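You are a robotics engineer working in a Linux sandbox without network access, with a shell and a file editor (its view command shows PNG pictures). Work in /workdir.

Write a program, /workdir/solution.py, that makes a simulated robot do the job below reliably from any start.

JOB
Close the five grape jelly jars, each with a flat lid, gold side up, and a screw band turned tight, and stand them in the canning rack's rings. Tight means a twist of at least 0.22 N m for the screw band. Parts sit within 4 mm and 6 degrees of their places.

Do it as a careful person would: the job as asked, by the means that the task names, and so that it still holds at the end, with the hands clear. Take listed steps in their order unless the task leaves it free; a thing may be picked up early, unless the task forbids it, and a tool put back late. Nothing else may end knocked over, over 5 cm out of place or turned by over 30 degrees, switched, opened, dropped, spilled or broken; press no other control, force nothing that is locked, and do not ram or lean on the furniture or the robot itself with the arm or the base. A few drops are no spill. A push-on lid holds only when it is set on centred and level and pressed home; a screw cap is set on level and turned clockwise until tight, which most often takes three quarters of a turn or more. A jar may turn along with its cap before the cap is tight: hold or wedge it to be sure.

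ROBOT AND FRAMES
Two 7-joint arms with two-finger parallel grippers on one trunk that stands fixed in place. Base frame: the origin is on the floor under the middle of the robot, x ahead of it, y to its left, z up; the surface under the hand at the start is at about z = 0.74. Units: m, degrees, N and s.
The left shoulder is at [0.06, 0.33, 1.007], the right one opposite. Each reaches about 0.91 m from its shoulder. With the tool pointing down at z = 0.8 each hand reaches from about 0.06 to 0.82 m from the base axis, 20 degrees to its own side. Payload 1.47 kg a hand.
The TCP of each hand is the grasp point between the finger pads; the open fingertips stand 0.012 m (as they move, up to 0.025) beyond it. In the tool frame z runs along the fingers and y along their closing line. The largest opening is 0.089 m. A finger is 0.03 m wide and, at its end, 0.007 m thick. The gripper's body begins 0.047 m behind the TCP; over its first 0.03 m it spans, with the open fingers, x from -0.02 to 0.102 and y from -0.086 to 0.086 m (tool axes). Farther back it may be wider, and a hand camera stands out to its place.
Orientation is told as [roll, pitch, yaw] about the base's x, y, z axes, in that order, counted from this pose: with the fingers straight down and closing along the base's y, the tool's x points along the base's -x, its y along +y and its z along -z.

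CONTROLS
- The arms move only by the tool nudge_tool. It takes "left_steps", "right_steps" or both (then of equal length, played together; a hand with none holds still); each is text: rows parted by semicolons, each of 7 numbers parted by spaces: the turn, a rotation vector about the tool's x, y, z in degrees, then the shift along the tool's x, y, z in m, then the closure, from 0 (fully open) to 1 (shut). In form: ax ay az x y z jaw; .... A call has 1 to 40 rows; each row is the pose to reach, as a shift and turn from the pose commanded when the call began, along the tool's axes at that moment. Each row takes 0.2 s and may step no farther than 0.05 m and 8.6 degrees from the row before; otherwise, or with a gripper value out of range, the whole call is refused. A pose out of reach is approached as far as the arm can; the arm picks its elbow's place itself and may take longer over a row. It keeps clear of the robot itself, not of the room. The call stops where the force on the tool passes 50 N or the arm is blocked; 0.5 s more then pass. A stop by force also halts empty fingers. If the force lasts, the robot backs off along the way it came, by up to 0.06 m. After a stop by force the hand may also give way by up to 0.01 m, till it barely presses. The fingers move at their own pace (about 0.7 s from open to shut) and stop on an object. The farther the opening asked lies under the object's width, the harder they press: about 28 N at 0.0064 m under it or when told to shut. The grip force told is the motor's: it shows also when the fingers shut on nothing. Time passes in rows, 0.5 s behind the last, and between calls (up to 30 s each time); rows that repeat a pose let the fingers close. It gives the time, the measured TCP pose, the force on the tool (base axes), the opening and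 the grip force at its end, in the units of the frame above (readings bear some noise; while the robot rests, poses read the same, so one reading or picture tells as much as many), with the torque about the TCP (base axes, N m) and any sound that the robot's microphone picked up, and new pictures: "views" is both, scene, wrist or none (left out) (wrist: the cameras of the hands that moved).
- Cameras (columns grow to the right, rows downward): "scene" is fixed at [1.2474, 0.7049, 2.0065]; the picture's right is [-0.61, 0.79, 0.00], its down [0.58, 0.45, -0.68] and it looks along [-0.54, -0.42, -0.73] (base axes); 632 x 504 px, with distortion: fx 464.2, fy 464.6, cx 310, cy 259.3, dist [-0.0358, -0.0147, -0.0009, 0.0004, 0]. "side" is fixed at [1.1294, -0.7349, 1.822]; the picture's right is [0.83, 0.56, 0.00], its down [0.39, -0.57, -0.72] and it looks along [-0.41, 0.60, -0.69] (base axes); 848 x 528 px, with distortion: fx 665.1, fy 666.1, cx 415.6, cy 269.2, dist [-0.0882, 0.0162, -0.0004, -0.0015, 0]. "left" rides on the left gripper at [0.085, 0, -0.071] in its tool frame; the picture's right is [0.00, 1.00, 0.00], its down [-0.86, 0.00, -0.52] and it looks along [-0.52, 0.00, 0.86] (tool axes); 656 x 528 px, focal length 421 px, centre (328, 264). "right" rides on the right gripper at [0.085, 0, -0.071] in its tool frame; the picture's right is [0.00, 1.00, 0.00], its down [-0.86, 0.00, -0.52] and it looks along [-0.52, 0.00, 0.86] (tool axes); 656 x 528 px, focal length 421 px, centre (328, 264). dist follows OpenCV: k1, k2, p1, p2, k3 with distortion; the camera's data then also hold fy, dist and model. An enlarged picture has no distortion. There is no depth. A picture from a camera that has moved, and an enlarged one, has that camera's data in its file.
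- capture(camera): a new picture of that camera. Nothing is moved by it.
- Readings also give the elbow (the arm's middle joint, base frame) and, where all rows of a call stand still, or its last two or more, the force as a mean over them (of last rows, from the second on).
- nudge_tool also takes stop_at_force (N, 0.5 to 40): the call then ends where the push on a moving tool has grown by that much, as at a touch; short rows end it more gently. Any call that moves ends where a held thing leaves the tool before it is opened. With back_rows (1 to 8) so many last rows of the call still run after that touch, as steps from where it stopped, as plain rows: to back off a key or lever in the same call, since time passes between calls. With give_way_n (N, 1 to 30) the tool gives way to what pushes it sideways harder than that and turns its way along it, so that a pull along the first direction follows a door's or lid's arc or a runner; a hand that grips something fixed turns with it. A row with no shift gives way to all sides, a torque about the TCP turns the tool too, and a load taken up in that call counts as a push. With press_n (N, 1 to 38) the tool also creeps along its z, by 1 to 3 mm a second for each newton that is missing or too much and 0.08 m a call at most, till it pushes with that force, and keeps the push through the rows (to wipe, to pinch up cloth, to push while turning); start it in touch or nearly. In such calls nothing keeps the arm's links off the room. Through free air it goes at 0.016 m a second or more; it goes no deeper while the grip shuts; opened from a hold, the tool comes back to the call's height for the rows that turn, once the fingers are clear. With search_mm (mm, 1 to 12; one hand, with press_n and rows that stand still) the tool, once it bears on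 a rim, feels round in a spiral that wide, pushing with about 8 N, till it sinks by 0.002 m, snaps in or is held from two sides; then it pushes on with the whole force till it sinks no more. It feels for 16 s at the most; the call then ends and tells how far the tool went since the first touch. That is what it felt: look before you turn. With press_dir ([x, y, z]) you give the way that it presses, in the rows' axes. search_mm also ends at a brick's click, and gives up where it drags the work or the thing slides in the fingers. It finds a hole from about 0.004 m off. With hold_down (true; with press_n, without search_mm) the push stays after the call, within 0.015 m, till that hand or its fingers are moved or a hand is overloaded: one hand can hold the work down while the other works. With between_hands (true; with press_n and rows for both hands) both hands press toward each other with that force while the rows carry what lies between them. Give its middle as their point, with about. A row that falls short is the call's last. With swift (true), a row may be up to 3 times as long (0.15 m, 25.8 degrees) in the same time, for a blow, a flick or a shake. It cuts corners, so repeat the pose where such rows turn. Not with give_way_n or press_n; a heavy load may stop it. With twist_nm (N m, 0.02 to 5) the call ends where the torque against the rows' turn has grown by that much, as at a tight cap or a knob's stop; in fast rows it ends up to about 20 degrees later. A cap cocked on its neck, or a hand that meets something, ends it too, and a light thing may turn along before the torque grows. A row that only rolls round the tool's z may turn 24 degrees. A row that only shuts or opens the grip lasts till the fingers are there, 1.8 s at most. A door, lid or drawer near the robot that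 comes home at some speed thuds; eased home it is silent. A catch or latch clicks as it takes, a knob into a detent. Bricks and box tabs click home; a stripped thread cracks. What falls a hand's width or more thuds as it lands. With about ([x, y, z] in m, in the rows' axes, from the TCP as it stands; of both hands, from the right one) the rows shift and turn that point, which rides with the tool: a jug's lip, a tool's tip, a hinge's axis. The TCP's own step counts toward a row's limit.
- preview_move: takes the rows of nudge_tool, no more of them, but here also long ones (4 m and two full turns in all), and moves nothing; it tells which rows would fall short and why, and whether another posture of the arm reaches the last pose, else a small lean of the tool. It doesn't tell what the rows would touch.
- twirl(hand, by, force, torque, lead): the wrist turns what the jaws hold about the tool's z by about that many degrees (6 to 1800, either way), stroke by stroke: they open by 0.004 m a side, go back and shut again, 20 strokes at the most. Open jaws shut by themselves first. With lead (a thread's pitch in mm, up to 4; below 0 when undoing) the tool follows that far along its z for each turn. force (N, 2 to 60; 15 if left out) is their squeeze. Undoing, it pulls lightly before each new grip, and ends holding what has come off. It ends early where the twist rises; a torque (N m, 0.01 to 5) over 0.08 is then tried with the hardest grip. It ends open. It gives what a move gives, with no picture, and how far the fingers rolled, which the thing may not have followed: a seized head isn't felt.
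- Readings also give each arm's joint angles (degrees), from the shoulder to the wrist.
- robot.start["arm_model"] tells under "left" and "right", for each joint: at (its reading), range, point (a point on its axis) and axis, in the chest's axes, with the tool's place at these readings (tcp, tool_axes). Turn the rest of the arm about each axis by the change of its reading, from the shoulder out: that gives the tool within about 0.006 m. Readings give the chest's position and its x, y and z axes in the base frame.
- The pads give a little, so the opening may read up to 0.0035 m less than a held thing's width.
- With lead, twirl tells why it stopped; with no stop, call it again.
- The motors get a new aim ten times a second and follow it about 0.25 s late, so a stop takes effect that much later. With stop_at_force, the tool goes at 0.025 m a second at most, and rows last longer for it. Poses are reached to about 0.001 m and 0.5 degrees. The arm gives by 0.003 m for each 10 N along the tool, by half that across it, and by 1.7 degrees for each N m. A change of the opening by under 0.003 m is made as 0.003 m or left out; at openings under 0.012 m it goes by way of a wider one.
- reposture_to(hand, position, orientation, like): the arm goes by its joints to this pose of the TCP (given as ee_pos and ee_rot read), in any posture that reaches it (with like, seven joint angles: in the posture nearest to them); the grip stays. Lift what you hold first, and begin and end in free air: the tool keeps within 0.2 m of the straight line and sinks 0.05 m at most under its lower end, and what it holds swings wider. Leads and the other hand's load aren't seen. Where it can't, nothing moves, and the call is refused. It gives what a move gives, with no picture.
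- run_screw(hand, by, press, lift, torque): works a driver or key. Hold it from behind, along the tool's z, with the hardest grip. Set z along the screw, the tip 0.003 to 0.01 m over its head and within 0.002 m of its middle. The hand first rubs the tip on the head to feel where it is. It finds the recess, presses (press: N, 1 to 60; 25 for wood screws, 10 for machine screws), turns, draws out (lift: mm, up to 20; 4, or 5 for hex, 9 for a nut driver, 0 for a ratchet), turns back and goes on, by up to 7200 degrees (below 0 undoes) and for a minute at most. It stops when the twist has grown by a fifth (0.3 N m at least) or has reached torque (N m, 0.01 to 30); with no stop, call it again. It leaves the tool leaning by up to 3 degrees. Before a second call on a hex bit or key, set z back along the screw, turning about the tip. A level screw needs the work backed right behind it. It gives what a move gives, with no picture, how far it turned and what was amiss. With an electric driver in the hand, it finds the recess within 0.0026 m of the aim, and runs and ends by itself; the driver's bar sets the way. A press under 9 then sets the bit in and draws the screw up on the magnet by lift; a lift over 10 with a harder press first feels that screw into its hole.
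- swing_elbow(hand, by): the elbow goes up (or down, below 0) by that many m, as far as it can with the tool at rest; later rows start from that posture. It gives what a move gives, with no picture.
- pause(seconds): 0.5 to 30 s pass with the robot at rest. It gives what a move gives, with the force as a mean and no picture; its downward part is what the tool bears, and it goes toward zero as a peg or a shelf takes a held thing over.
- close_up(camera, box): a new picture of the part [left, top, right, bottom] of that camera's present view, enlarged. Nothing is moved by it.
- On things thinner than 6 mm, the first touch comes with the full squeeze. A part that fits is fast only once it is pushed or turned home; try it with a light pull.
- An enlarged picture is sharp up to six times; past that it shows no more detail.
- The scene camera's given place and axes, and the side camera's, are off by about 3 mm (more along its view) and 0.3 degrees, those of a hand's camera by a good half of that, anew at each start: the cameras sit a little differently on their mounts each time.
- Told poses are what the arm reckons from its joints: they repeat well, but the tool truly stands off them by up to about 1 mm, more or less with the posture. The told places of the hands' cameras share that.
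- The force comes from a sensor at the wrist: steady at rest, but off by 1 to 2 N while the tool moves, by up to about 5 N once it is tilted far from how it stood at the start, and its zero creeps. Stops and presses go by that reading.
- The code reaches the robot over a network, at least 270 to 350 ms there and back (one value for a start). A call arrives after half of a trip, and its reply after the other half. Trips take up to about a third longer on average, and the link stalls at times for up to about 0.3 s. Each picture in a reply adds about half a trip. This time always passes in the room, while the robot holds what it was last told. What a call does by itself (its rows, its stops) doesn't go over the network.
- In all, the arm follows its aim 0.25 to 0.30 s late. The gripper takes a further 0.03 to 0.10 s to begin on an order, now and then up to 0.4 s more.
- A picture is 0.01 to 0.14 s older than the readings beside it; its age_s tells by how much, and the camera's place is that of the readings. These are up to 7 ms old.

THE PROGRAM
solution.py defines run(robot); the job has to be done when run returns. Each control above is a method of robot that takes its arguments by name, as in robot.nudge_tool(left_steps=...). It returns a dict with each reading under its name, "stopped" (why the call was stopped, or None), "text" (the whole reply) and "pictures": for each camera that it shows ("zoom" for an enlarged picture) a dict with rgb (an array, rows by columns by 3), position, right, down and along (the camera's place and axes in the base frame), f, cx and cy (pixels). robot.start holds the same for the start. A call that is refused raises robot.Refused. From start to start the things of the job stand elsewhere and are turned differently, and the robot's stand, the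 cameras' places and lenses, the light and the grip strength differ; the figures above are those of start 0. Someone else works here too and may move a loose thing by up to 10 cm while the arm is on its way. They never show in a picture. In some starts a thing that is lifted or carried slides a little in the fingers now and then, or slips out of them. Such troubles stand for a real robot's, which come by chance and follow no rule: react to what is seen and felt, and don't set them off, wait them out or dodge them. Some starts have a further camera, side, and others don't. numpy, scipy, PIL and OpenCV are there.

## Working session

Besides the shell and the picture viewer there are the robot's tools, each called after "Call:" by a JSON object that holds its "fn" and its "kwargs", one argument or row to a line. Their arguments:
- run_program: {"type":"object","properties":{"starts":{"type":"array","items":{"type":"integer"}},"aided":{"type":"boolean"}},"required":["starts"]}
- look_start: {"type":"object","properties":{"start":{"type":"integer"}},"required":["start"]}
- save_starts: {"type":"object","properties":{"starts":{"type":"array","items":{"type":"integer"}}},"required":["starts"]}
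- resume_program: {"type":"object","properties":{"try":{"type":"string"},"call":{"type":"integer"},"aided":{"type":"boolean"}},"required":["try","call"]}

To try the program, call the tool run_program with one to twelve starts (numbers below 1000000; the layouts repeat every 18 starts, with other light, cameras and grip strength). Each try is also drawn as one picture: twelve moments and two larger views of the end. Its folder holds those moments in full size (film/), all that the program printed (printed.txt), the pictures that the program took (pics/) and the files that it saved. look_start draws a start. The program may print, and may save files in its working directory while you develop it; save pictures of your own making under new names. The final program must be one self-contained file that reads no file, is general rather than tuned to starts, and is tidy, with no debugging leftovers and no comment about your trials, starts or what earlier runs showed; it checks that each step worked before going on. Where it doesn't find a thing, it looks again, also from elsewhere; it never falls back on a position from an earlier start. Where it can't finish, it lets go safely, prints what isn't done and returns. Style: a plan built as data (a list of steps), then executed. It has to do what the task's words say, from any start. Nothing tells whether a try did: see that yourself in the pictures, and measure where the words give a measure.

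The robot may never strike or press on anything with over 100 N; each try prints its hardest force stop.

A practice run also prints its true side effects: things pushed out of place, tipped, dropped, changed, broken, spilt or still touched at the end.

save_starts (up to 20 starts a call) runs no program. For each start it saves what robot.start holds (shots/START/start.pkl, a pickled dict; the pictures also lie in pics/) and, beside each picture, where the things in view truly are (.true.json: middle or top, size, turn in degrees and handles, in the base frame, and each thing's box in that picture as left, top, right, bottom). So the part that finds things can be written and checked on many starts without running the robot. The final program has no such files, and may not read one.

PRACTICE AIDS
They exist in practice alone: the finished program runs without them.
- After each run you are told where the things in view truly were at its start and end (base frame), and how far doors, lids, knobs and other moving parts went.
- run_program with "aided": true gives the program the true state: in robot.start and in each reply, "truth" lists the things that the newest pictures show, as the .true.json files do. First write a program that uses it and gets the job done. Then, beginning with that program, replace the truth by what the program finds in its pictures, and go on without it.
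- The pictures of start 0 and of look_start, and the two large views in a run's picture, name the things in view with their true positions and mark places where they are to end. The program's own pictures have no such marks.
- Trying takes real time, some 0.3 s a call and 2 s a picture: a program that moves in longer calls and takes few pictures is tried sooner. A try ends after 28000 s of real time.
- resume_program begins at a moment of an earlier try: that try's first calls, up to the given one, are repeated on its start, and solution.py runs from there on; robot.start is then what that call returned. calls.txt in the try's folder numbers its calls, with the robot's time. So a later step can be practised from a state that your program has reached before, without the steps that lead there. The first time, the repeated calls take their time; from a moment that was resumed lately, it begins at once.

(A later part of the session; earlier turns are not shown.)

Call:
{"fn": "run_program", "kwargs": {
  "starts": [18,19,20,21,22,23,24,25,26,27,28,29],
  "aided": false
}}

```text
start 18: the program ran to its end; ended at 1632 s after 725 calls; force stops 0; side effects: none; picture: runs/024_start18/film.png
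truly, at the start (base frame, m): canning rack middle [0.669, 0.177, 0.771], turned -92.0 degrees; grape jelly jar middle [0.499, 0.5, 0.796], turned 160.0 degrees; flat lid middle [0.67, -0.005, 0.758], turned -90.0 degrees; grape jelly jar middle [0.59, 0.371, 0.796], turned 11.0 degrees; flat lid middle [0.67, -0.095, 0.758], turned -90.0 degrees; grape jelly jar middle [0.61, 0.47, 0.796], turned -90.0 degrees; flat lid middle [0.67, -0.185, 0.758], turned -90.0 degrees; grape jelly jar middle [0.729, 0.579, 0.796], turned -150.0 degrees; flat lid middle [0.751, -0.05, 0.758], turned -90.0 degrees; grape jelly jar middle [0.688, 0.39, 0.796], turned -98.0 degrees; flat lid middle [0.751, -0.14, 0.758], turned -90.0 degrees; screw band middle [0.508, -0.005, 0.757], turned -90.0 degrees; screw band middle [0.508, -0.095, 0.757], turned -90.0 degrees; screw band middle [0.508, -0.185, 0.757], turned -90.0 degrees; screw band middle [0.588, -0.05, 0.757], turned -90.0 degrees; screw band middle [0.588, -0.18, 0.757], turned 177.0 degrees
truly, at the end (base frame, m): canning rack middle [0.669, 0.177, 0.771], turned -92.0 degrees; grape jelly jar middle [0.608, 0.223, 0.793], turned 127.0 degrees; flat lid middle [0.745, 0.174, 0.841], turned -46.0 degrees; grape jelly jar middle [0.745, 0.175, 0.793], turned -38.0 degrees; flat lid middle [0.694, 0.247, 0.841], turned 33.0 degrees; grape jelly jar middle [0.691, 0.106, 0.793], turned 167.0 degrees; flat lid middle [0.609, 0.223, 0.841], turned 6.0 degrees; grape jelly jar middle [0.608, 0.135, 0.793], turned 139.0 degrees; flat lid middle [0.691, 0.106, 0.841], turned -104.0 degrees; grape jelly jar middle [0.693, 0.247, 0.793], turned -162.0 degrees; flat lid middle [0.608, 0.134, 0.841], turned -38.0 degrees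; screw band middle [0.745, 0.175, 0.836], turned 66.0 degrees; screw band middle [0.691, 0.106, 0.836], turned -109.0 degrees; screw band middle [0.608, 0.223, 0.836], turned -4.0 degrees; screw band middle [0.693, 0.247, 0.836], turned -61.0 degrees; screw band middle [0.608, 0.135, 0.836], turned -134.0 degrees
Setback at "stand jar 3 in the rack": something slipped in the left hand
All five jars are closed tight and stand in the rack.
calls 725 clock 1631.7 real 3016

start 19: the program ran to its end; ended at 1614 s after 694 calls; force stops 0; side effects: none; picture: runs/024_start19/film.png
truly, at the start (base frame, m): canning rack middle [0.648, 0.135, 0.771], turned -10.0 degrees; grape jelly jar middle [0.451, 0.438, 0.796], turned 6.0 degrees; flat lid middle [0.62, -0.055, 0.758], turned -90.0 degrees; grape jelly jar middle [0.482, 0.34, 0.796], turned -81.0 degrees; flat lid middle [0.62, -0.145, 0.758], turned -90.0 degrees; grape jelly jar middle [0.56, 0.42, 0.796], turned -90.0 degrees; flat lid middle [0.62, -0.235, 0.758], turned -90.0 degrees; grape jelly jar middle [0.63, 0.518, 0.796], turned -27.0 degrees; flat lid middle [0.701, -0.1, 0.758], turned -90.0 degrees; grape jelly jar middle [0.622, 0.325, 0.796], turned 69.0 degrees; flat lid middle [0.701, -0.19, 0.758], turned -90.0 degrees; screw band middle [0.458, -0.055, 0.757], turned -90.0 degrees; screw band middle [0.458, -0.145, 0.757], turned -90.0 degrees; screw band middle [0.458, -0.235, 0.757], turned -90.0 degrees; screw band middle [0.538, -0.1, 0.757], turned -90.0 degrees; screw band middle [0.538, -0.19, 0.757], turned -90.0 degrees
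truly, at the end (base frame, m): canning rack middle [0.648, 0.135, 0.771], turned -10.0 degrees; grape jelly jar middle [0.595, 0.083, 0.793], turned -35.0 degrees; flat lid middle [0.723, 0.144, 0.841], turned -43.0 degrees; grape jelly jar middle [0.724, 0.144, 0.793], turned -80.0 degrees; flat lid middle [0.681, 0.068, 0.841], turned 86.0 degrees; grape jelly jar middle [0.662, 0.209, 0.793], turned -113.0 degrees; flat lid middle [0.595, 0.083, 0.841], turned -3.0 degrees; grape jelly jar middle [0.583, 0.17, 0.793], turned 8.0 degrees; flat lid middle [0.662, 0.208, 0.841], turned -28.0 degrees; grape jelly jar middle [0.681, 0.067, 0.793], turned 95.0 degrees; flat lid middle [0.583, 0.17, 0.841], turned 75.0 degrees; screw band middle [0.724, 0.144, 0.836], turned -94.0 degrees; screw band middle [0.662, 0.209, 0.836], turned 70.0 degrees; screw band middle [0.583, 0.17, 0.836], turned 68.0 degrees; screw band middle [0.681, 0.067, 0.836], turned 0.0 degrees; screw band middle [0.595, 0.083, 0.836], turned -13.0 degrees
All five jars are closed tight and stand in the rack.
calls 694 clock 1613.8 real 2987

start 20: the program ran to its end; ended at 1605 s after 695 calls; force stops 0; side effects: none; picture: runs/024_start20/film.png
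truly, at the start (base frame, m): canning rack middle [0.629, 0.041, 0.771], turned 84.0 degrees; grape jelly jar middle [0.497, 0.416, 0.796], turned 73.0 degrees; flat lid middle [0.62, -0.153, 0.758], turned -89.0 degrees; grape jelly jar middle [0.467, 0.249, 0.796], turned 88.0 degrees; flat lid middle [0.621, -0.243, 0.758], turned -89.0 degrees; grape jelly jar middle [0.56, 0.32, 0.796], turned -90.0 degrees; flat lid middle [0.622, -0.333, 0.758], turned -89.0 degrees; grape jelly jar middle [0.672, 0.425, 0.796], turned 160.0 degrees; flat lid middle [0.701, -0.198, 0.758], turned -89.0 degrees; grape jelly jar middle [0.638, 0.24, 0.796], turned -98.0 degrees; flat lid middle [0.702, -0.288, 0.758], turned -89.0 degrees; screw band middle [0.458, -0.155, 0.757], turned -89.0 degrees; screw band middle [0.459, -0.245, 0.757], turned -89.0 degrees; screw band middle [0.46, -0.335, 0.757], turned -89.0 degrees; screw band middle [0.538, -0.199, 0.757], turned -89.0 degrees; screw band middle [0.539, -0.289, 0.757], turned -89.0 degrees
truly, at the end (base frame, m): canning rack middle [0.629, 0.041, 0.771], turned 84.0 degrees; grape jelly jar middle [0.614, 0.115, 0.793], turned 41.0 degrees; flat lid middle [0.686, -0.011, 0.841], turned -55.0 degrees; grape jelly jar middle [0.685, -0.01, 0.793], turned 71.0 degrees; flat lid middle [0.694, 0.076, 0.841], turned -91.0 degrees; grape jelly jar middle [0.599, -0.028, 0.793], turned -123.0 degrees; flat lid middle [0.555, 0.048, 0.841], turned -67.0 degrees; grape jelly jar middle [0.555, 0.048, 0.793], turned 51.0 degrees; flat lid middle [0.599, -0.027, 0.841], turned -55.0 degrees; grape jelly jar middle [0.695, 0.076, 0.793], turned -131.0 degrees; flat lid middle [0.614, 0.114, 0.841], turned 4.0 degrees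; screw band middle [0.685, -0.01, 0.836], turned 45.0 degrees; screw band middle [0.599, -0.028, 0.836], turned 40.0 degrees; screw band middle [0.555, 0.048, 0.836], turned -67.0 degrees; screw band middle [0.695, 0.076, 0.836], turned -88.0 degrees; screw band middle [0.614, 0.115, 0.836], turned 2.0 degrees
All five jars are closed tight and stand in the rack.
calls 695 clock 1603.9 real 3023

start 21: the program ran to its end; ended at 1722 s after 716 calls; force stops 0; side effects: none; picture: runs/024_start21/film.png
truly, at the start (base frame, m): canning rack middle [0.661, 0.201, 0.771], turned 4.0 degrees; grape jelly jar middle [0.609, 0.573, 0.796], turned -51.0 degrees; flat lid middle [0.67, -0.005, 0.758], turned -90.0 degrees; grape jelly jar middle [0.532, 0.39, 0.796], turned -81.0 degrees; flat lid middle [0.67, -0.095, 0.758], turned -90.0 degrees; grape jelly jar middle [0.61, 0.47, 0.796], turned -90.0 degrees; flat lid middle [0.67, -0.185, 0.758], turned -90.0 degrees; grape jelly jar middle [0.73, 0.482, 0.796], turned -14.0 degrees; flat lid middle [0.751, -0.05, 0.758], turned -90.0 degrees; grape jelly jar middle [0.709, 0.384, 0.796], turned -115.0 degrees; flat lid middle [0.751, -0.14, 0.758], turned -90.0 degrees; screw band middle [0.508, -0.005, 0.757], turned -90.0 degrees; screw band middle [0.508, -0.095, 0.757], turned -90.0 degrees; screw band middle [0.508, -0.185, 0.757], turned -90.0 degrees; screw band middle [0.588, -0.05, 0.757], turned -90.0 degrees; screw band middle [0.588, -0.14, 0.757], turned -90.0 degrees
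truly, at the end (base frame, m): canning rack middle [0.661, 0.201, 0.771], turned 4.0 degrees; grape jelly jar middle [0.621, 0.138, 0.793], turned -96.0 degrees; flat lid middle [0.73, 0.228, 0.841], turned -30.0 degrees; grape jelly jar middle [0.73, 0.228, 0.793], turned -86.0 degrees; flat lid middle [0.657, 0.275, 0.841], turned -8.0 degrees; grape jelly jar middle [0.71, 0.144, 0.793], turned -179.0 degrees; flat lid middle [0.589, 0.219, 0.841], turned 25.0 degrees; grape jelly jar middle [0.589, 0.219, 0.793], turned -19.0 degrees; flat lid middle [0.71, 0.144, 0.841], turned -83.0 degrees; grape jelly jar middle [0.657, 0.275, 0.793], turned -147.0 degrees; flat lid middle [0.621, 0.138, 0.841], turned -18.0 degrees; screw band middle [0.73, 0.228, 0.836], turned 81.0 degrees; screw band middle [0.71, 0.144, 0.836], turned 10.0 degrees; screw band middle [0.621, 0.138, 0.836], turned -23.0 degrees; screw band middle [0.657, 0.275, 0.836], turned -31.0 degrees; screw band middle [0.589, 0.219, 0.836], turned 12.0 degrees
Setback at "stand jar 1 in the rack": something slipped in the left hand
All five jars are closed tight and stand in the rack.
calls 716 clock 1721.7 real 3258

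start 22: the program ran to its end; ended at 1639 s after 702 calls; force stops 0; side effects: none; picture: runs/024_start22/film.png
truly, at the start (base frame, m): canning rack middle [0.71, 0.136, 0.771], turned -89.0 degrees; grape jelly jar middle [0.635, 0.51, 0.796], turned 70.0 degrees; flat lid middle [0.715, -0.05, 0.758], turned -88.0 degrees; grape jelly jar middle [0.623, 0.325, 0.796], turned 36.0 degrees; flat lid middle [0.718, -0.14, 0.758], turned -88.0 degrees; grape jelly jar middle [0.66, 0.42, 0.796], turned -90.0 degrees; flat lid middle [0.721, -0.23, 0.758], turned -88.0 degrees; grape jelly jar middle [0.801, 0.509, 0.793], turned 100.0 degrees; flat lid middle [0.798, -0.093, 0.758], turned -88.0 degrees; grape jelly jar middle [0.752, 0.352, 0.796], turned 57.0 degrees; flat lid middle [0.8, -0.183, 0.758], turned -88.0 degrees; screw band middle [0.553, -0.055, 0.757], turned -88.0 degrees; screw band middle [0.556, -0.145, 0.757], turned -88.0 degrees; screw band middle [0.559, -0.235, 0.757], turned -88.0 degrees; screw band middle [0.635, -0.098, 0.757], turned -88.0 degrees; screw band middle [0.637, -0.188, 0.757], turned -88.0 degrees
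truly, at the end (base frame, m): canning rack middle [0.71, 0.136, 0.771], turned -89.0 degrees; grape jelly jar middle [0.648, 0.178, 0.793], turned 38.0 degrees; flat lid middle [0.786, 0.138, 0.841], turned -55.0 degrees; grape jelly jar middle [0.786, 0.138, 0.793], turned 2.0 degrees; flat lid middle [0.731, 0.208, 0.841], turned -93.0 degrees; grape jelly jar middle [0.736, 0.066, 0.793], turned -10.0 degrees; flat lid middle [0.647, 0.178, 0.841], turned 0.0 degrees; grape jelly jar middle [0.651, 0.091, 0.793], turned 35.0 degrees; flat lid middle [0.736, 0.066, 0.841], turned 35.0 degrees; grape jelly jar middle [0.731, 0.208, 0.793], turned -5.0 degrees; flat lid middle [0.651, 0.091, 0.841], turned -38.0 degrees; screw band middle [0.786, 0.138, 0.836], turned 57.0 degrees; screw band middle [0.736, 0.066, 0.836], turned 118.0 degrees; screw band middle [0.651, 0.091, 0.836], turned -41.0 degrees; screw band middle [0.731, 0.208, 0.836], turned -91.0 degrees; screw band middle [0.648, 0.178, 0.836], turned -6.0 degrees
All five jars are closed tight and stand in the rack.
calls 702 clock 1638.0 real 2994

start 23: the program ran to its end; ended at 1658 s after 721 calls; force stops 0; side effects: none; picture: runs/024_start23/film.png
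truly, at the start (base frame, m): canning rack middle [0.683, 0.189, 0.771], turned -91.0 degrees; grape jelly jar middle [0.608, 0.572, 0.796], turned 0.0 degrees; flat lid middle [0.67, -0.005, 0.758], turned -90.0 degrees; grape jelly jar middle [0.558, 0.375, 0.796], turned 143.0 degrees; flat lid middle [0.67, -0.095, 0.758], turned -90.0 degrees; grape jelly jar middle [0.602, 0.471, 0.796], turned -90.0 degrees; flat lid middle [0.67, -0.185, 0.758], turned -90.0 degrees; grape jelly jar middle [0.72, 0.551, 0.796], turned 125.0 degrees; flat lid middle [0.751, -0.05, 0.758], turned -90.0 degrees; grape jelly jar middle [0.696, 0.427, 0.796], turned 2.0 degrees; flat lid middle [0.751, -0.14, 0.758], turned -90.0 degrees; screw band middle [0.508, -0.005, 0.757], turned -90.0 degrees; screw band middle [0.508, -0.095, 0.757], turned -90.0 degrees; screw band middle [0.508, -0.185, 0.757], turned -90.0 degrees; screw band middle [0.588, -0.05, 0.757], turned -90.0 degrees; screw band middle [0.588, -0.14, 0.757], turned -90.0 degrees
truly, at the end (base frame, m): canning rack middle [0.683, 0.189, 0.771], turned -91.0 degrees; grape jelly jar middle [0.622, 0.234, 0.793], turned -34.0 degrees; flat lid middle [0.758, 0.187, 0.841], turned -44.0 degrees; grape jelly jar middle [0.758, 0.187, 0.793], turned 126.0 degrees; flat lid middle [0.708, 0.26, 0.841], turned -56.0 degrees; grape jelly jar middle [0.708, 0.26, 0.793], turned 179.0 degrees; flat lid middle [0.622, 0.234, 0.841], turned 6.0 degrees; grape jelly jar middle [0.621, 0.146, 0.793], turned 47.0 degrees; flat lid middle [0.704, 0.119, 0.841], turned -103.0 degrees; grape jelly jar middle [0.704, 0.119, 0.793], turned -95.0 degrees; flat lid middle [0.621, 0.146, 0.841], turned -46.0 degrees; screw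 band middle [0.758, 0.187, 0.836], turned 57.0 degrees; screw band middle [0.704, 0.119, 0.836], turned -132.0 degrees; screw band middle [0.621, 0.146, 0.836], turned -52.0 degrees; screw band middle [0.708, 0.26, 0.836], turned -79.0 degrees; screw band middle [0.622, 0.234, 0.836], turned -5.0 degrees
Setback at "set a band on jar 3": the fingers came down on something
All five jars are closed tight and stand in the rack.
calls 721 clock 1657.3 real 2991

start 24: the program ran to its end; ended at 1623 s after 692 calls; force stops 0; side effects: none; picture: runs/024_start24/film.png
truly, at the start (base frame, m): canning rack middle [0.627, 0.188, 0.771], turned -91.0 degrees; grape jelly jar middle [0.458, 0.497, 0.796], turned -15.0 degrees; flat lid middle [0.62, -0.005, 0.758], turned -90.0 degrees; grape jelly jar middle [0.496, 0.371, 0.796], turned -111.0 degrees; flat lid middle [0.62, -0.095, 0.758], turned -90.0 degrees; grape jelly jar middle [0.56, 0.47, 0.796], turned -90.0 degrees; flat lid middle [0.62, -0.185, 0.758], turned -90.0 degrees; grape jelly jar middle [0.699, 0.574, 0.793], turned -52.0 degrees; flat lid middle [0.701, -0.05, 0.758], turned -90.0 degrees; grape jelly jar middle [0.642, 0.379, 0.796], turned -102.0 degrees; flat lid middle [0.701, -0.14, 0.758], turned -90.0 degrees; screw band middle [0.458, -0.005, 0.757], turned -90.0 degrees; screw band middle [0.458, -0.095, 0.757], turned -90.0 degrees; screw band middle [0.458, -0.185, 0.757], turned -90.0 degrees; screw band middle [0.538, -0.05, 0.757], turned -90.0 degrees; screw band middle [0.538, -0.14, 0.757], turned -90.0 degrees
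truly, at the end (base frame, m): canning rack middle [0.627, 0.188, 0.771], turned -91.0 degrees; grape jelly jar middle [0.565, 0.233, 0.793], turned -48.0 degrees; flat lid middle [0.701, 0.188, 0.841], turned -48.0 degrees; grape jelly jar middle [0.702, 0.188, 0.793], turned -124.0 degrees; flat lid middle [0.651, 0.259, 0.841], turned -58.0 degrees; grape jelly jar middle [0.65, 0.118, 0.793], turned 163.0 degrees; flat lid middle [0.565, 0.232, 0.841], turned 9.0 degrees; grape jelly jar middle [0.566, 0.145, 0.793], turned -114.0 degrees; flat lid middle [0.649, 0.117, 0.841], turned -105.0 degrees; grape jelly jar middle [0.651, 0.259, 0.793], turned 155.0 degrees; flat lid middle [0.566, 0.145, 0.841], turned -37.0 degrees; screw band middle [0.702, 0.188, 0.836], turned -109.0 degrees; screw band middle [0.65, 0.118, 0.836], turned -14.0 degrees; screw band middle [0.566, 0.145, 0.836], turned -43.0 degrees; screw band middle [0.651, 0.259, 0.836], turned -81.0 degrees; screw band middle [0.565, 0.233, 0.836], turned -4.0 degrees
All five jars are closed tight and stand in the rack.
calls 692 clock 1622.0 real 2990

start 25: the program ran to its end; ended at 1827 s after 815 calls; force stops 0; side effects: none; picture: runs/024_start25/film.png
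truly, at the start (base frame, m): canning rack middle [0.676, 0.076, 0.771], turned -91.0 degrees; grape jelly jar middle [0.493, 0.474, 0.796], turned 157.0 degrees; flat lid middle [0.67, -0.105, 0.758], turned -90.0 degrees; grape jelly jar middle [0.532, 0.29, 0.796], turned -81.0 degrees; flat lid middle [0.67, -0.195, 0.758], turned -90.0 degrees; grape jelly jar middle [0.61, 0.37, 0.796], turned -90.0 degrees; flat lid middle [0.67, -0.285, 0.758], turned -90.0 degrees; grape jelly jar middle [0.751, 0.467, 0.793], turned -119.0 degrees; flat lid middle [0.751, -0.15, 0.758], turned -90.0 degrees; grape jelly jar middle [0.706, 0.275, 0.796], turned -128.0 degrees; flat lid middle [0.751, -0.24, 0.758], turned -90.0 degrees; screw band middle [0.508, -0.105, 0.757], turned -90.0 degrees; screw band middle [0.508, -0.195, 0.757], turned -90.0 degrees; screw band middle [0.508, -0.285, 0.757], turned -90.0 degrees; screw band middle [0.588, -0.15, 0.757], turned -90.0 degrees; screw band middle [0.588, -0.24, 0.757], turned -90.0 degrees
truly, at the end (base frame, m): canning rack middle [0.676, 0.076, 0.771], turned -91.0 degrees; grape jelly jar middle [0.614, 0.033, 0.793], turned 110.0 degrees; flat lid middle [0.751, 0.074, 0.841], turned -57.0 degrees; grape jelly jar middle [0.751, 0.075, 0.793], turned -97.0 degrees; flat lid middle [0.698, 0.003, 0.841], turned -102.0 degrees; grape jelly jar middle [0.7, 0.146, 0.793], turned -151.0 degrees; flat lid middle [0.614, 0.033, 0.841], turned -7.0 degrees; grape jelly jar middle [0.616, 0.122, 0.793], turned -83.0 degrees; flat lid middle [0.7, 0.146, 0.841], turned -73.0 degrees; grape jelly jar middle [0.698, 0.003, 0.793], turned 108.0 degrees; flat lid middle [0.617, 0.122, 0.841], turned -95.0 degrees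; screw band middle [0.751, 0.075, 0.836], turned 55.0 degrees; screw band middle [0.7, 0.146, 0.836], turned 22.0 degrees; screw band middle [0.616, 0.122, 0.836], turned 67.0 degrees; screw band middle [0.698, 0.003, 0.836], turned -122.0 degrees; screw band middle [0.614, 0.033, 0.836], turned -14.0 degrees
Setback at "lay a lid on jar 5": something slipped in the right hand
Setback at "lay a lid on jar 5": the fingers came down on something
Setback at "lay a lid on jar 5": the jar is not under the lid
Setback at "lay a lid on jar 5": the jar is not under the lid
All five jars are closed tight and stand in the rack.
calls 815 clock 1826.5 real 3375

start 26: the program ran to its end; ended at 1596 s after 697 calls; force stops 0; side effects: none; picture: runs/024_start26/film.png
truly, at the start (base frame, m): canning rack middle [0.593, 0.098, 0.771], turned -89.0 degrees; grape jelly jar middle [0.458, 0.424, 0.796], turned -135.0 degrees; flat lid middle [0.62, -0.105, 0.758], turned -90.0 degrees; grape jelly jar middle [0.475, 0.302, 0.796], turned 42.0 degrees; flat lid middle [0.62, -0.195, 0.758], turned -90.0 degrees; grape jelly jar middle [0.574, 0.375, 0.796], turned -92.0 degrees; flat lid middle [0.62, -0.285, 0.758], turned -90.0 degrees; grape jelly jar middle [0.654, 0.474, 0.796], turned -96.0 degrees; flat lid middle [0.701, -0.15, 0.758], turned -90.0 degrees; grape jelly jar middle [0.649, 0.292, 0.796], turned -100.0 degrees; flat lid middle [0.701, -0.24, 0.758], turned -90.0 degrees; screw band middle [0.458, -0.105, 0.757], turned -90.0 degrees; screw band middle [0.458, -0.195, 0.757], turned -90.0 degrees; screw band middle [0.458, -0.285, 0.757], turned -90.0 degrees; screw band middle [0.538, -0.15, 0.757], turned -90.0 degrees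; screw band middle [0.542, -0.307, 0.757], turned -6.0 degrees
truly, at the end (base frame, m): canning rack middle [0.593, 0.098, 0.771], turned -89.0 degrees; grape jelly jar middle [0.533, 0.053, 0.793], turned -179.0 degrees; flat lid middle [0.67, 0.101, 0.841], turned -49.0 degrees; grape jelly jar middle [0.67, 0.101, 0.793], turned 54.0 degrees; flat lid middle [0.618, 0.027, 0.841], turned 0.0 degrees; grape jelly jar middle [0.615, 0.17, 0.793], turned -154.0 degrees; flat lid middle [0.533, 0.141, 0.841], turned 80.0 degrees; grape jelly jar middle [0.532, 0.141, 0.793], turned -52.0 degrees; flat lid middle [0.615, 0.17, 0.841], turned -70.0 degrees; grape jelly jar middle [0.618, 0.028, 0.793], turned 176.0 degrees; flat lid middle [0.533, 0.053, 0.841], turned -11.0 degrees; screw band middle [0.67, 0.101, 0.836], turned 72.0 degrees; screw band middle [0.615, 0.17, 0.836], turned -79.0 degrees; screw band middle [0.533, 0.053, 0.836], turned -12.0 degrees; screw band middle [0.618, 0.028, 0.836], turned -80.0 degrees; screw band middle [0.532, 0.141, 0.836], turned 164.0 degrees
All five jars are closed tight and stand in the rack.
calls 697 clock 1595.1 real 2958

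start 27: the program ran to its end; ended at 1728 s after 743 calls; force stops 0; side effects: none; picture: runs/024_start27/film.png
truly, at the start (base frame, m): canning rack middle [0.716, 0.23, 0.771], turned -89.0 degrees; grape jelly jar middle [0.578, 0.616, 0.796], turned -105.0 degrees; flat lid middle [0.72, 0.045, 0.758], turned -90.0 degrees; grape jelly jar middle [0.562, 0.441, 0.796], turned 165.0 degrees; flat lid middle [0.72, -0.045, 0.758], turned -90.0 degrees; grape jelly jar middle [0.654, 0.535, 0.796], turned -91.0 degrees; flat lid middle [0.72, -0.135, 0.758], turned -90.0 degrees; grape jelly jar middle [0.872, 0.603, 0.788], turned 57.0 degrees; flat lid middle [0.801, 0.0, 0.758], turned -90.0 degrees; grape jelly jar middle [0.746, 0.513, 0.796], turned -2.0 degrees; flat lid middle [0.801, -0.09, 0.758], turned -90.0 degrees; screw band middle [0.547, 0.091, 0.755], turned 9.0 degrees; screw band middle [0.558, -0.045, 0.757], turned -90.0 degrees; screw band middle [0.558, -0.135, 0.757], turned -90.0 degrees; screw band middle [0.638, 0.0, 0.757], turned -90.0 degrees; screw band middle [0.638, -0.09, 0.757], turned -90.0 degrees
truly, at the end (base frame, m): canning rack middle [0.716, 0.23, 0.771], turned -89.0 degrees; grape jelly jar middle [0.653, 0.273, 0.793], turned -139.0 degrees; flat lid middle [0.792, 0.232, 0.841], turned -48.0 degrees; grape jelly jar middle [0.792, 0.232, 0.793], turned 174.0 degrees; flat lid middle [0.738, 0.302, 0.841], turned -67.0 degrees; grape jelly jar middle [0.738, 0.302, 0.793], turned -174.0 degrees; flat lid middle [0.653, 0.273, 0.841], turned 0.0 degrees; grape jelly jar middle [0.657, 0.185, 0.793], turned -15.0 degrees; flat lid middle [0.741, 0.159, 0.841], turned 46.0 degrees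; grape jelly jar middle [0.741, 0.16, 0.793], turned 39.0 degrees; flat lid middle [0.657, 0.185, 0.841], turned -4.0 degrees; screw band middle [0.792, 0.232, 0.836], turned 17.0 degrees; screw band middle [0.741, 0.16, 0.836], turned 125.0 degrees; screw band middle [0.657, 0.185, 0.836], turned -58.0 degrees; screw band middle [0.738, 0.302, 0.836], turned -90.0 degrees; screw band middle [0.653, 0.273, 0.836], turned -14.0 degrees
Setback at "set a band on jar 4": the fingers came down on something
Setback at "lay a lid on jar 5": something slipped in the right hand
All five jars are closed tight and stand in the rack.
calls 743 clock 1727.6 real 3192

start 28: the program ran to its end; ended at 1641 s after 686 calls; force stops 0; side effects: none; picture: runs/024_start28/film.png
truly, at the start (base frame, m): canning rack middle [0.688, 0.134, 0.771], turned 85.0 degrees; grape jelly jar middle [0.502, 0.411, 0.796], turned 158.0 degrees; flat lid middle [0.67, -0.055, 0.758], turned -90.0 degrees; grape jelly jar middle [0.605, 0.382, 0.796], turned 68.0 degrees; flat lid middle [0.67, -0.145, 0.758], turned -90.0 degrees; grape jelly jar middle [0.638, 0.477, 0.796], turned -101.0 degrees; flat lid middle [0.67, -0.235, 0.758], turned -90.0 degrees; grape jelly jar middle [0.742, 0.49, 0.796], turned -61.0 degrees; flat lid middle [0.751, -0.1, 0.758], turned -90.0 degrees; grape jelly jar middle [0.7, 0.384, 0.796], turned -109.0 degrees; flat lid middle [0.751, -0.19, 0.758], turned -90.0 degrees; screw band middle [0.508, -0.055, 0.757], turned -90.0 degrees; screw band middle [0.508, -0.145, 0.757], turned -90.0 degrees; screw band middle [0.508, -0.235, 0.757], turned -90.0 degrees; screw band middle [0.588, -0.1, 0.757], turned -90.0 degrees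; screw band middle [0.588, -0.19, 0.757], turned -90.0 degrees
truly, at the end (base frame, m): canning rack middle [0.688, 0.134, 0.771], turned 85.0 degrees; grape jelly jar middle [0.745, 0.083, 0.793], turned 88.0 degrees; flat lid middle [0.753, 0.172, 0.841], turned -39.0 degrees; grape jelly jar middle [0.753, 0.173, 0.793], turned 39.0 degrees; flat lid middle [0.745, 0.083, 0.841], turned -91.0 degrees; grape jelly jar middle [0.658, 0.065, 0.793], turned -140.0 degrees; flat lid middle [0.658, 0.064, 0.841], turned -6.0 degrees; grape jelly jar middle [0.614, 0.141, 0.793], turned -175.0 degrees; flat lid middle [0.673, 0.208, 0.841], turned -24.0 degrees; grape jelly jar middle [0.673, 0.208, 0.793], turned -127.0 degrees; flat lid middle [0.614, 0.141, 0.841], turned -84.0 degrees; screw band middle [0.753, 0.173, 0.836], turned 59.0 degrees; screw band middle [0.673, 0.208, 0.836], turned 69.0 degrees; screw band middle [0.614, 0.141, 0.836], turned -89.0 degrees; screw band middle [0.745, 0.083, 0.836], turned -88.0 degrees; screw band middle [0.658, 0.065, 0.836], turned -15.0 degrees
All five jars are closed tight and stand in the rack.
calls 686 clock 1640.3 real 3005

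start 29: the program ran to its end; ended at 1955 s after 852 calls; force stops 0; side effects: none; picture: runs/024_start29/film.png
truly, at the start (base frame, m): canning rack middle [0.71, 0.143, 0.771], turned -90.0 degrees; grape jelly jar middle [0.591, 0.519, 0.796], turned 52.0 degrees; flat lid middle [0.72, -0.055, 0.758], turned -90.0 degrees; grape jelly jar middle [0.567, 0.394, 0.796], turned 102.0 degrees; flat lid middle [0.72, -0.145, 0.758], turned -90.0 degrees; grape jelly jar middle [0.66, 0.42, 0.796], turned -90.0 degrees; flat lid middle [0.72, -0.235, 0.758], turned -90.0 degrees; grape jelly jar middle [0.78, 0.465, 0.796], turned 37.0 degrees; flat lid middle [0.801, -0.1, 0.758], turned -90.0 degrees; grape jelly jar middle [0.756, 0.348, 0.796], turned -74.0 degrees; flat lid middle [0.801, -0.19, 0.758], turned -90.0 degrees; screw band middle [0.544, 0.02, 0.749], turned -172.0 degrees; screw band middle [0.558, -0.145, 0.757], turned -90.0 degrees; screw band middle [0.558, -0.235, 0.757], turned -90.0 degrees; screw band middle [0.638, -0.1, 0.757], turned -90.0 degrees; screw band middle [0.638, -0.19, 0.757], turned -90.0 degrees
truly, at the end (base frame, m): canning rack middle [0.71, 0.143, 0.771], turned -90.0 degrees; grape jelly jar middle [0.649, 0.186, 0.793], turned 18.0 degrees; flat lid middle [0.786, 0.142, 0.841], turned -16.0 degrees; grape jelly jar middle [0.786, 0.143, 0.793], turned 79.0 degrees; flat lid middle [0.733, 0.214, 0.841], turned -34.0 degrees; grape jelly jar middle [0.733, 0.071, 0.793], turned -51.0 degrees; flat lid middle [0.649, 0.186, 0.841], turned -1.0 degrees; grape jelly jar middle [0.574, 0.03, 0.775], turned 6.0 degrees; flat lid middle [0.733, 0.071, 0.841], turned 33.0 degrees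; grape jelly jar middle [0.733, 0.215, 0.793], turned -138.0 degrees; flat lid middle [0.58, -0.017, 0.78], turned 5.0 degrees; screw band middle [0.786, 0.143, 0.836], turned -124.0 degrees; screw band middle [0.733, 0.071, 0.836], turned 117.0 degrees; screw band middle [0.58, -0.012, 0.78], turned 4.0 degrees; screw band middle [0.733, 0.215, 0.836], turned -94.0 degrees; screw band middle [0.649, 0.186, 0.836], turned -9.0 degrees
Setback at "stand jar 5 in the rack": something slipped in the left hand
Setback at "stand jar 5 in the rack": the closed jar is not to be seen standing
Setback at "stand jar 5 in the rack": the closed jar is not to be seen standing
Setback at "stand jar 5 in the rack": the closed jar is not to be seen standing
Setback at "stand jar 5 in the rack": the closed jar is not to be seen standing
Setback at "stand jar 5 in the rack": the closed jar is not to be seen standing
Setback at "stand jar 5 in the rack": the closed jar is not to be seen standing
Setback at "stand jar 5 in the rack": the closed jar is not to be seen standing
Not done: stand jar 5 in the rack; check the rack; take the hands clear
calls 852 clock 1954.4 real 3384
```

```bash
cd /workdir && cat tr.sh c.sh; grep -n "TROUBLE" runs/024_start*/log.txt | cut -c1-150; echo; n=$(grep -n "TROUBLE" runs/024_start29/log.txt | head -1 | cut -d: -f1); sed -n "$((n-18)),$((n+14))p" runs/024_start29/log.txt | cut -c1-260
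```

```text
#!/bin/bash
# tr.sh rundir before after width : context of each trouble
grep -B${2:-8} -A${3:-3} TROUBLE runs/$1/log.txt | sed -e 's/ \[[-0-9,]*\] r[0-9]*//' -e "s/{'stop_at_force': /{F/" | cut -c1-${4:-220}
#!/bin/bash
sed -e 's/ r[0-9]* / /' -e "s/{'stop_at_force': /{F/" -e 's/ tz [-0-9.]*//' -e "s/'stopped': 'stopped in//" -e 's/ t [0-9.]* / /' | if [ "$2" = j ]; then cat; else sed -e 's/ \[[-0-9]*\(,[-0-9]*\)\{6\}\]//'; fi | cut -c1-${1:-170}
runs/024_start18/log.txt:441:!!!! TROUBLE 419 something slipped in the left hand
runs/024_start21/log.txt:169:!!!! TROUBLE 157 something slipped in the left hand
runs/024_start23/log.txt:367:!!!! TROUBLE 347 the fingers came down on something
runs/024_start25/log.txt:612:!!!! TROUBLE 586 something slipped in the right hand
runs/024_start25/log.txt:637:!!!! TROUBLE 606 the fingers came down on something
runs/024_start25/log.txt:673:!!!! TROUBLE 637 the jar is not under the lid
runs/024_start25/log.txt:715:!!!! TROUBLE 674 the jar is not under the lid
runs/024_start27/log.txt:496:!!!! TROUBLE 471 the fingers came down on something
runs/024_start27/log.txt:641:!!!! TROUBLE 607 something slipped in the right hand
runs/024_start29/log.txt:695:!!!! TROUBLE 663 something slipped in the left hand
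runs/024_start29/log.txt:728:!!!! TROUBLE 690 the closed jar is not to be seen standing
runs/024_start29/log.txt:760:!!!! TROUBLE 716 the closed jar is not to be seen standing
runs/024_start29/log.txt:792:!!!! TROUBLE 742 the closed jar is not to be seen standing
runs/024_start29/log.txt:824:!!!! TROUBLE 768 the closed jar is not to be seen standing
runs/024_start29/log.txt:856:!!!! TROUBLE 794 the closed jar is not to be seen standing
runs/024_start29/log.txt:888:!!!! TROUBLE 820 the closed jar is not to be seen standing
runs/024_start29/log.txt:920:!!!! TROUBLE 846 the closed jar is not to be seen standing

647 nudge l 6  t 1521.1 [0.5357,0.1113,0.97] [-0.2,0.3,-173.8] [0.3,0.1,-0.1] tz 0.04 w 0.0791 0.0 [12,10,14,104,-3,66,33] r10 
648 repos l 1  t 1523.1 [0.4199,0.4309,1.0199] [0.0,10.1,-179.8] [0.9,0.5,-0.7] tz 0.03 w 0.0791 0.0 [-3,-29,-12,137,-4,61,-12] r6 
649 nudge r 1  t 1524.7 [0.5282,0.1082,0.7964] [0.6,82.9,-167.9] [1.1,-0.1,-0.4] tz 0.12 w 0.0888 0.1 [58,43,-1,114,-130,67,163] r2 
650 nudge r 6  t 1526.8 [0.4502,0.0924,0.8062] [0.5,82.9,-168.0] [0.9,0.3,-0.6] tz 0.05 w 0.0888 0.1 [63,36,3,127,-124,74,164] r2 
651 nudge r 6  t 1529.0 [0.4506,0.0116,0.9768] [0.5,82.9,-168.0] [0.9,0.3,-0.6] tz 0.04 w 0.0888 0.0 [56,-2,1,146,-124,59,150] r2 
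652 repos r 1  t 1533.2 [0.4302,-0.2999,1.0207] [0.1,0.0,-169.9] [0.1,-0.4,-0.2] tz -0.01 w 0.0888 0.0 [3,-21,1,129,0,72,-6] r3 
== stand jar 5 in the rack call 652 real 2871 in calls 2726
653 nudge l 1  t 1534.5 [0.4202,0.4298,1.02] [-0.2,10.0,-179.9] [0.3,0.2,-0.3] tz 0.04 w 0.0888 0.0 [-3,-29,-12,137,-4,61,-12] r1 
654 repos l 1  t 1537.3 [0.6489,0.1439,0.9896] [0.2,31.0,-179.9] [0.2,0.1,-0.5] tz 0.03 w 0.0888 0.1 [8,10,12,112,-24,30,37] r2 
   rack 655 [0.7093 0.1428 0.7393] 0.1 score 0.82 moved [-0.1 -0.1 -1. ]
656 nudge l 12  t 1542.3 [0.5373,0.1098,0.8999] [-0.3,-0.1,155.1] [0.2,0.5,-0.2] tz 0.05 w 0.0888 0.1 [6,15,20,110,-7,56,5] r4 
   fit 657 band [0.5357 0.1107 0.8384] tilt 0.1 score 0.84 moved [-0.8  0.3 -1.6]
658 nudge l 3  t 1545.9 [0.5346,0.1107,0.8708] [0.1,0.1,155.6] [0.2,0.3,0.0] tz 0.05 w 0.0799 0.1 [6,17,20,113,-7,51,5] r3 
659 nudge l 10 {'stop_at_force': 6} t 1548.8 [0.5361,0.1105,0.8306] [0.1,0.0,155.2] [0.3,0.3,-0.1] tz 0.05 w 0.0799 0.1 [7,21,19,114,-9,46,6] r3 
660 nudge l 1  t 1550.7 [0.5365,0.1109,0.8311] [0.1,0.1,155.2] [-0.7,1.3,3.7] tz 0.03 w 0.0648 28.1 [7,21,19,114,-9,46,6] r3 
661 nudge l 12  t 1554.0 [0.5362,0.1112,0.8457] [0.1,0.1,155.2] [0.3,0.4,-4.1] tz 0.05 w 0.0648 28.1 [7,20,19,114,-8,48,6] r7 
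662 nudge l 10 {'stop_at_force': 3.2} t 1557.5 [0.5614,0.1079,0.8791] [0.2,0.0,149.3] [0.2,0.2,-0.4] tz 0.05 w 0.0648 0.1 [6,21,20,106,-8,54,-1] r8 {'stopped': 'stopped in row 4 (left hand): the force on the tool changed by as much as was asked; the commanded 
663 nudge l 1  t 1558.7 [0.5614,0.1077,0.8791] [0.2,0.0,149.3] [0.2,0.1,-0.2] tz 0.05 w 0.0 22.4 [6,21,20,106,-8,54,-1] r1 
!!!! TROUBLE 663 something slipped in the left hand
== RECOVER call 663 stage 5
664 nudge l 1  t 1560.2 [0.5614,0.1077,0.8791] [0.2,0.0,149.3] [0.3,0.1,-0.2] tz 0.05 w 0.014 0.0 [6,21,20,106,-8,54,-1] r1 
665 nudge l 7  t 1562.5 [0.5606,0.1078,0.9701] [0.2,0.1,149.3] [0.2,0.2,-0.2] tz 0.05 w 0.014 0.1 [6,16,20,98,-6,68,-3] r2 
666 repos l 1  t 1564.4 [0.419,0.4301,1.0199] [0.2,10.1,-179.9] [0.2,0.0,-0.2] tz 0.04 w 0.014 0.0 [-4,-29,-12,138,-3,61,-13] r2 
667 nudge r 1  t 1565.5 [0.4302,-0.2999,1.0203] [0.1,-0.1,-169.9] [0.5,-0.4,-0.1] tz 0.0 w 0.0888 0.0 [3,-21,1,129,0,72,-6] r1 
668 repos r 1  t 1567.0 [0.4204,-0.4302,1.02] [0.0,10.1,180.0] [0.6,0.2,-0.2] tz 0.02 w 0.0888 0.0 [-3,-29,-12,137,-4,61,-13] r1 
669 nudge l 1  t 1568.8 [0.4202,0.43,1.0204] [0.0,10.0,179.9] [-0.1,0.2,-0.2] tz 0.04 w 0.0888 0.1 [-4,-29,-11,137,-3,61,-13] r1 
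670 repos l 1  t 1571.7 [0.6492,0.1434,0.9895] [-0.3,31.0,-180.0] [0.0,0.1,-0.4] tz 0.03 w 0.0888 0.0 [8,10,13,112,-25,31,38] r3 
   rack 671 [0.7096 0.143  0.7398] 0.3 score 0.81 moved [0.3 0.2 0.5]
672 repos l 1  t 1575.0 [0.4865,0.1117,1.1703] [0.1,31.1,179.9] [0.0,0.1,-0.2] tz 0.02 w 0.0888 0.1 [-1,-22,28,114,-4,58,29] r2 
674 nudge l 11  t 1579.0 [0.5363,0.1113,0.9105] [0.1,10.0,155.6] [0.0,0.2,-0.2] tz 0.04 w 0.0888 0.0 [2,8,23,121,-5,42,4] r3 
   fit 675 band [0.5308 0.1172 0.8605] tilt 10.7 score 0.1 moved [-5.8  6.8 14. ]
   fit 675 lid [0.5478 0.1032 0.8344] tilt 0.0 score 0.07 moved [11.2 -7.2 -1.6]
   fit 675 jar [0.533  0.1139 0.8183] tilt 0.0 score 0.04 moved [ -3.5   3.5 -17.7]
```

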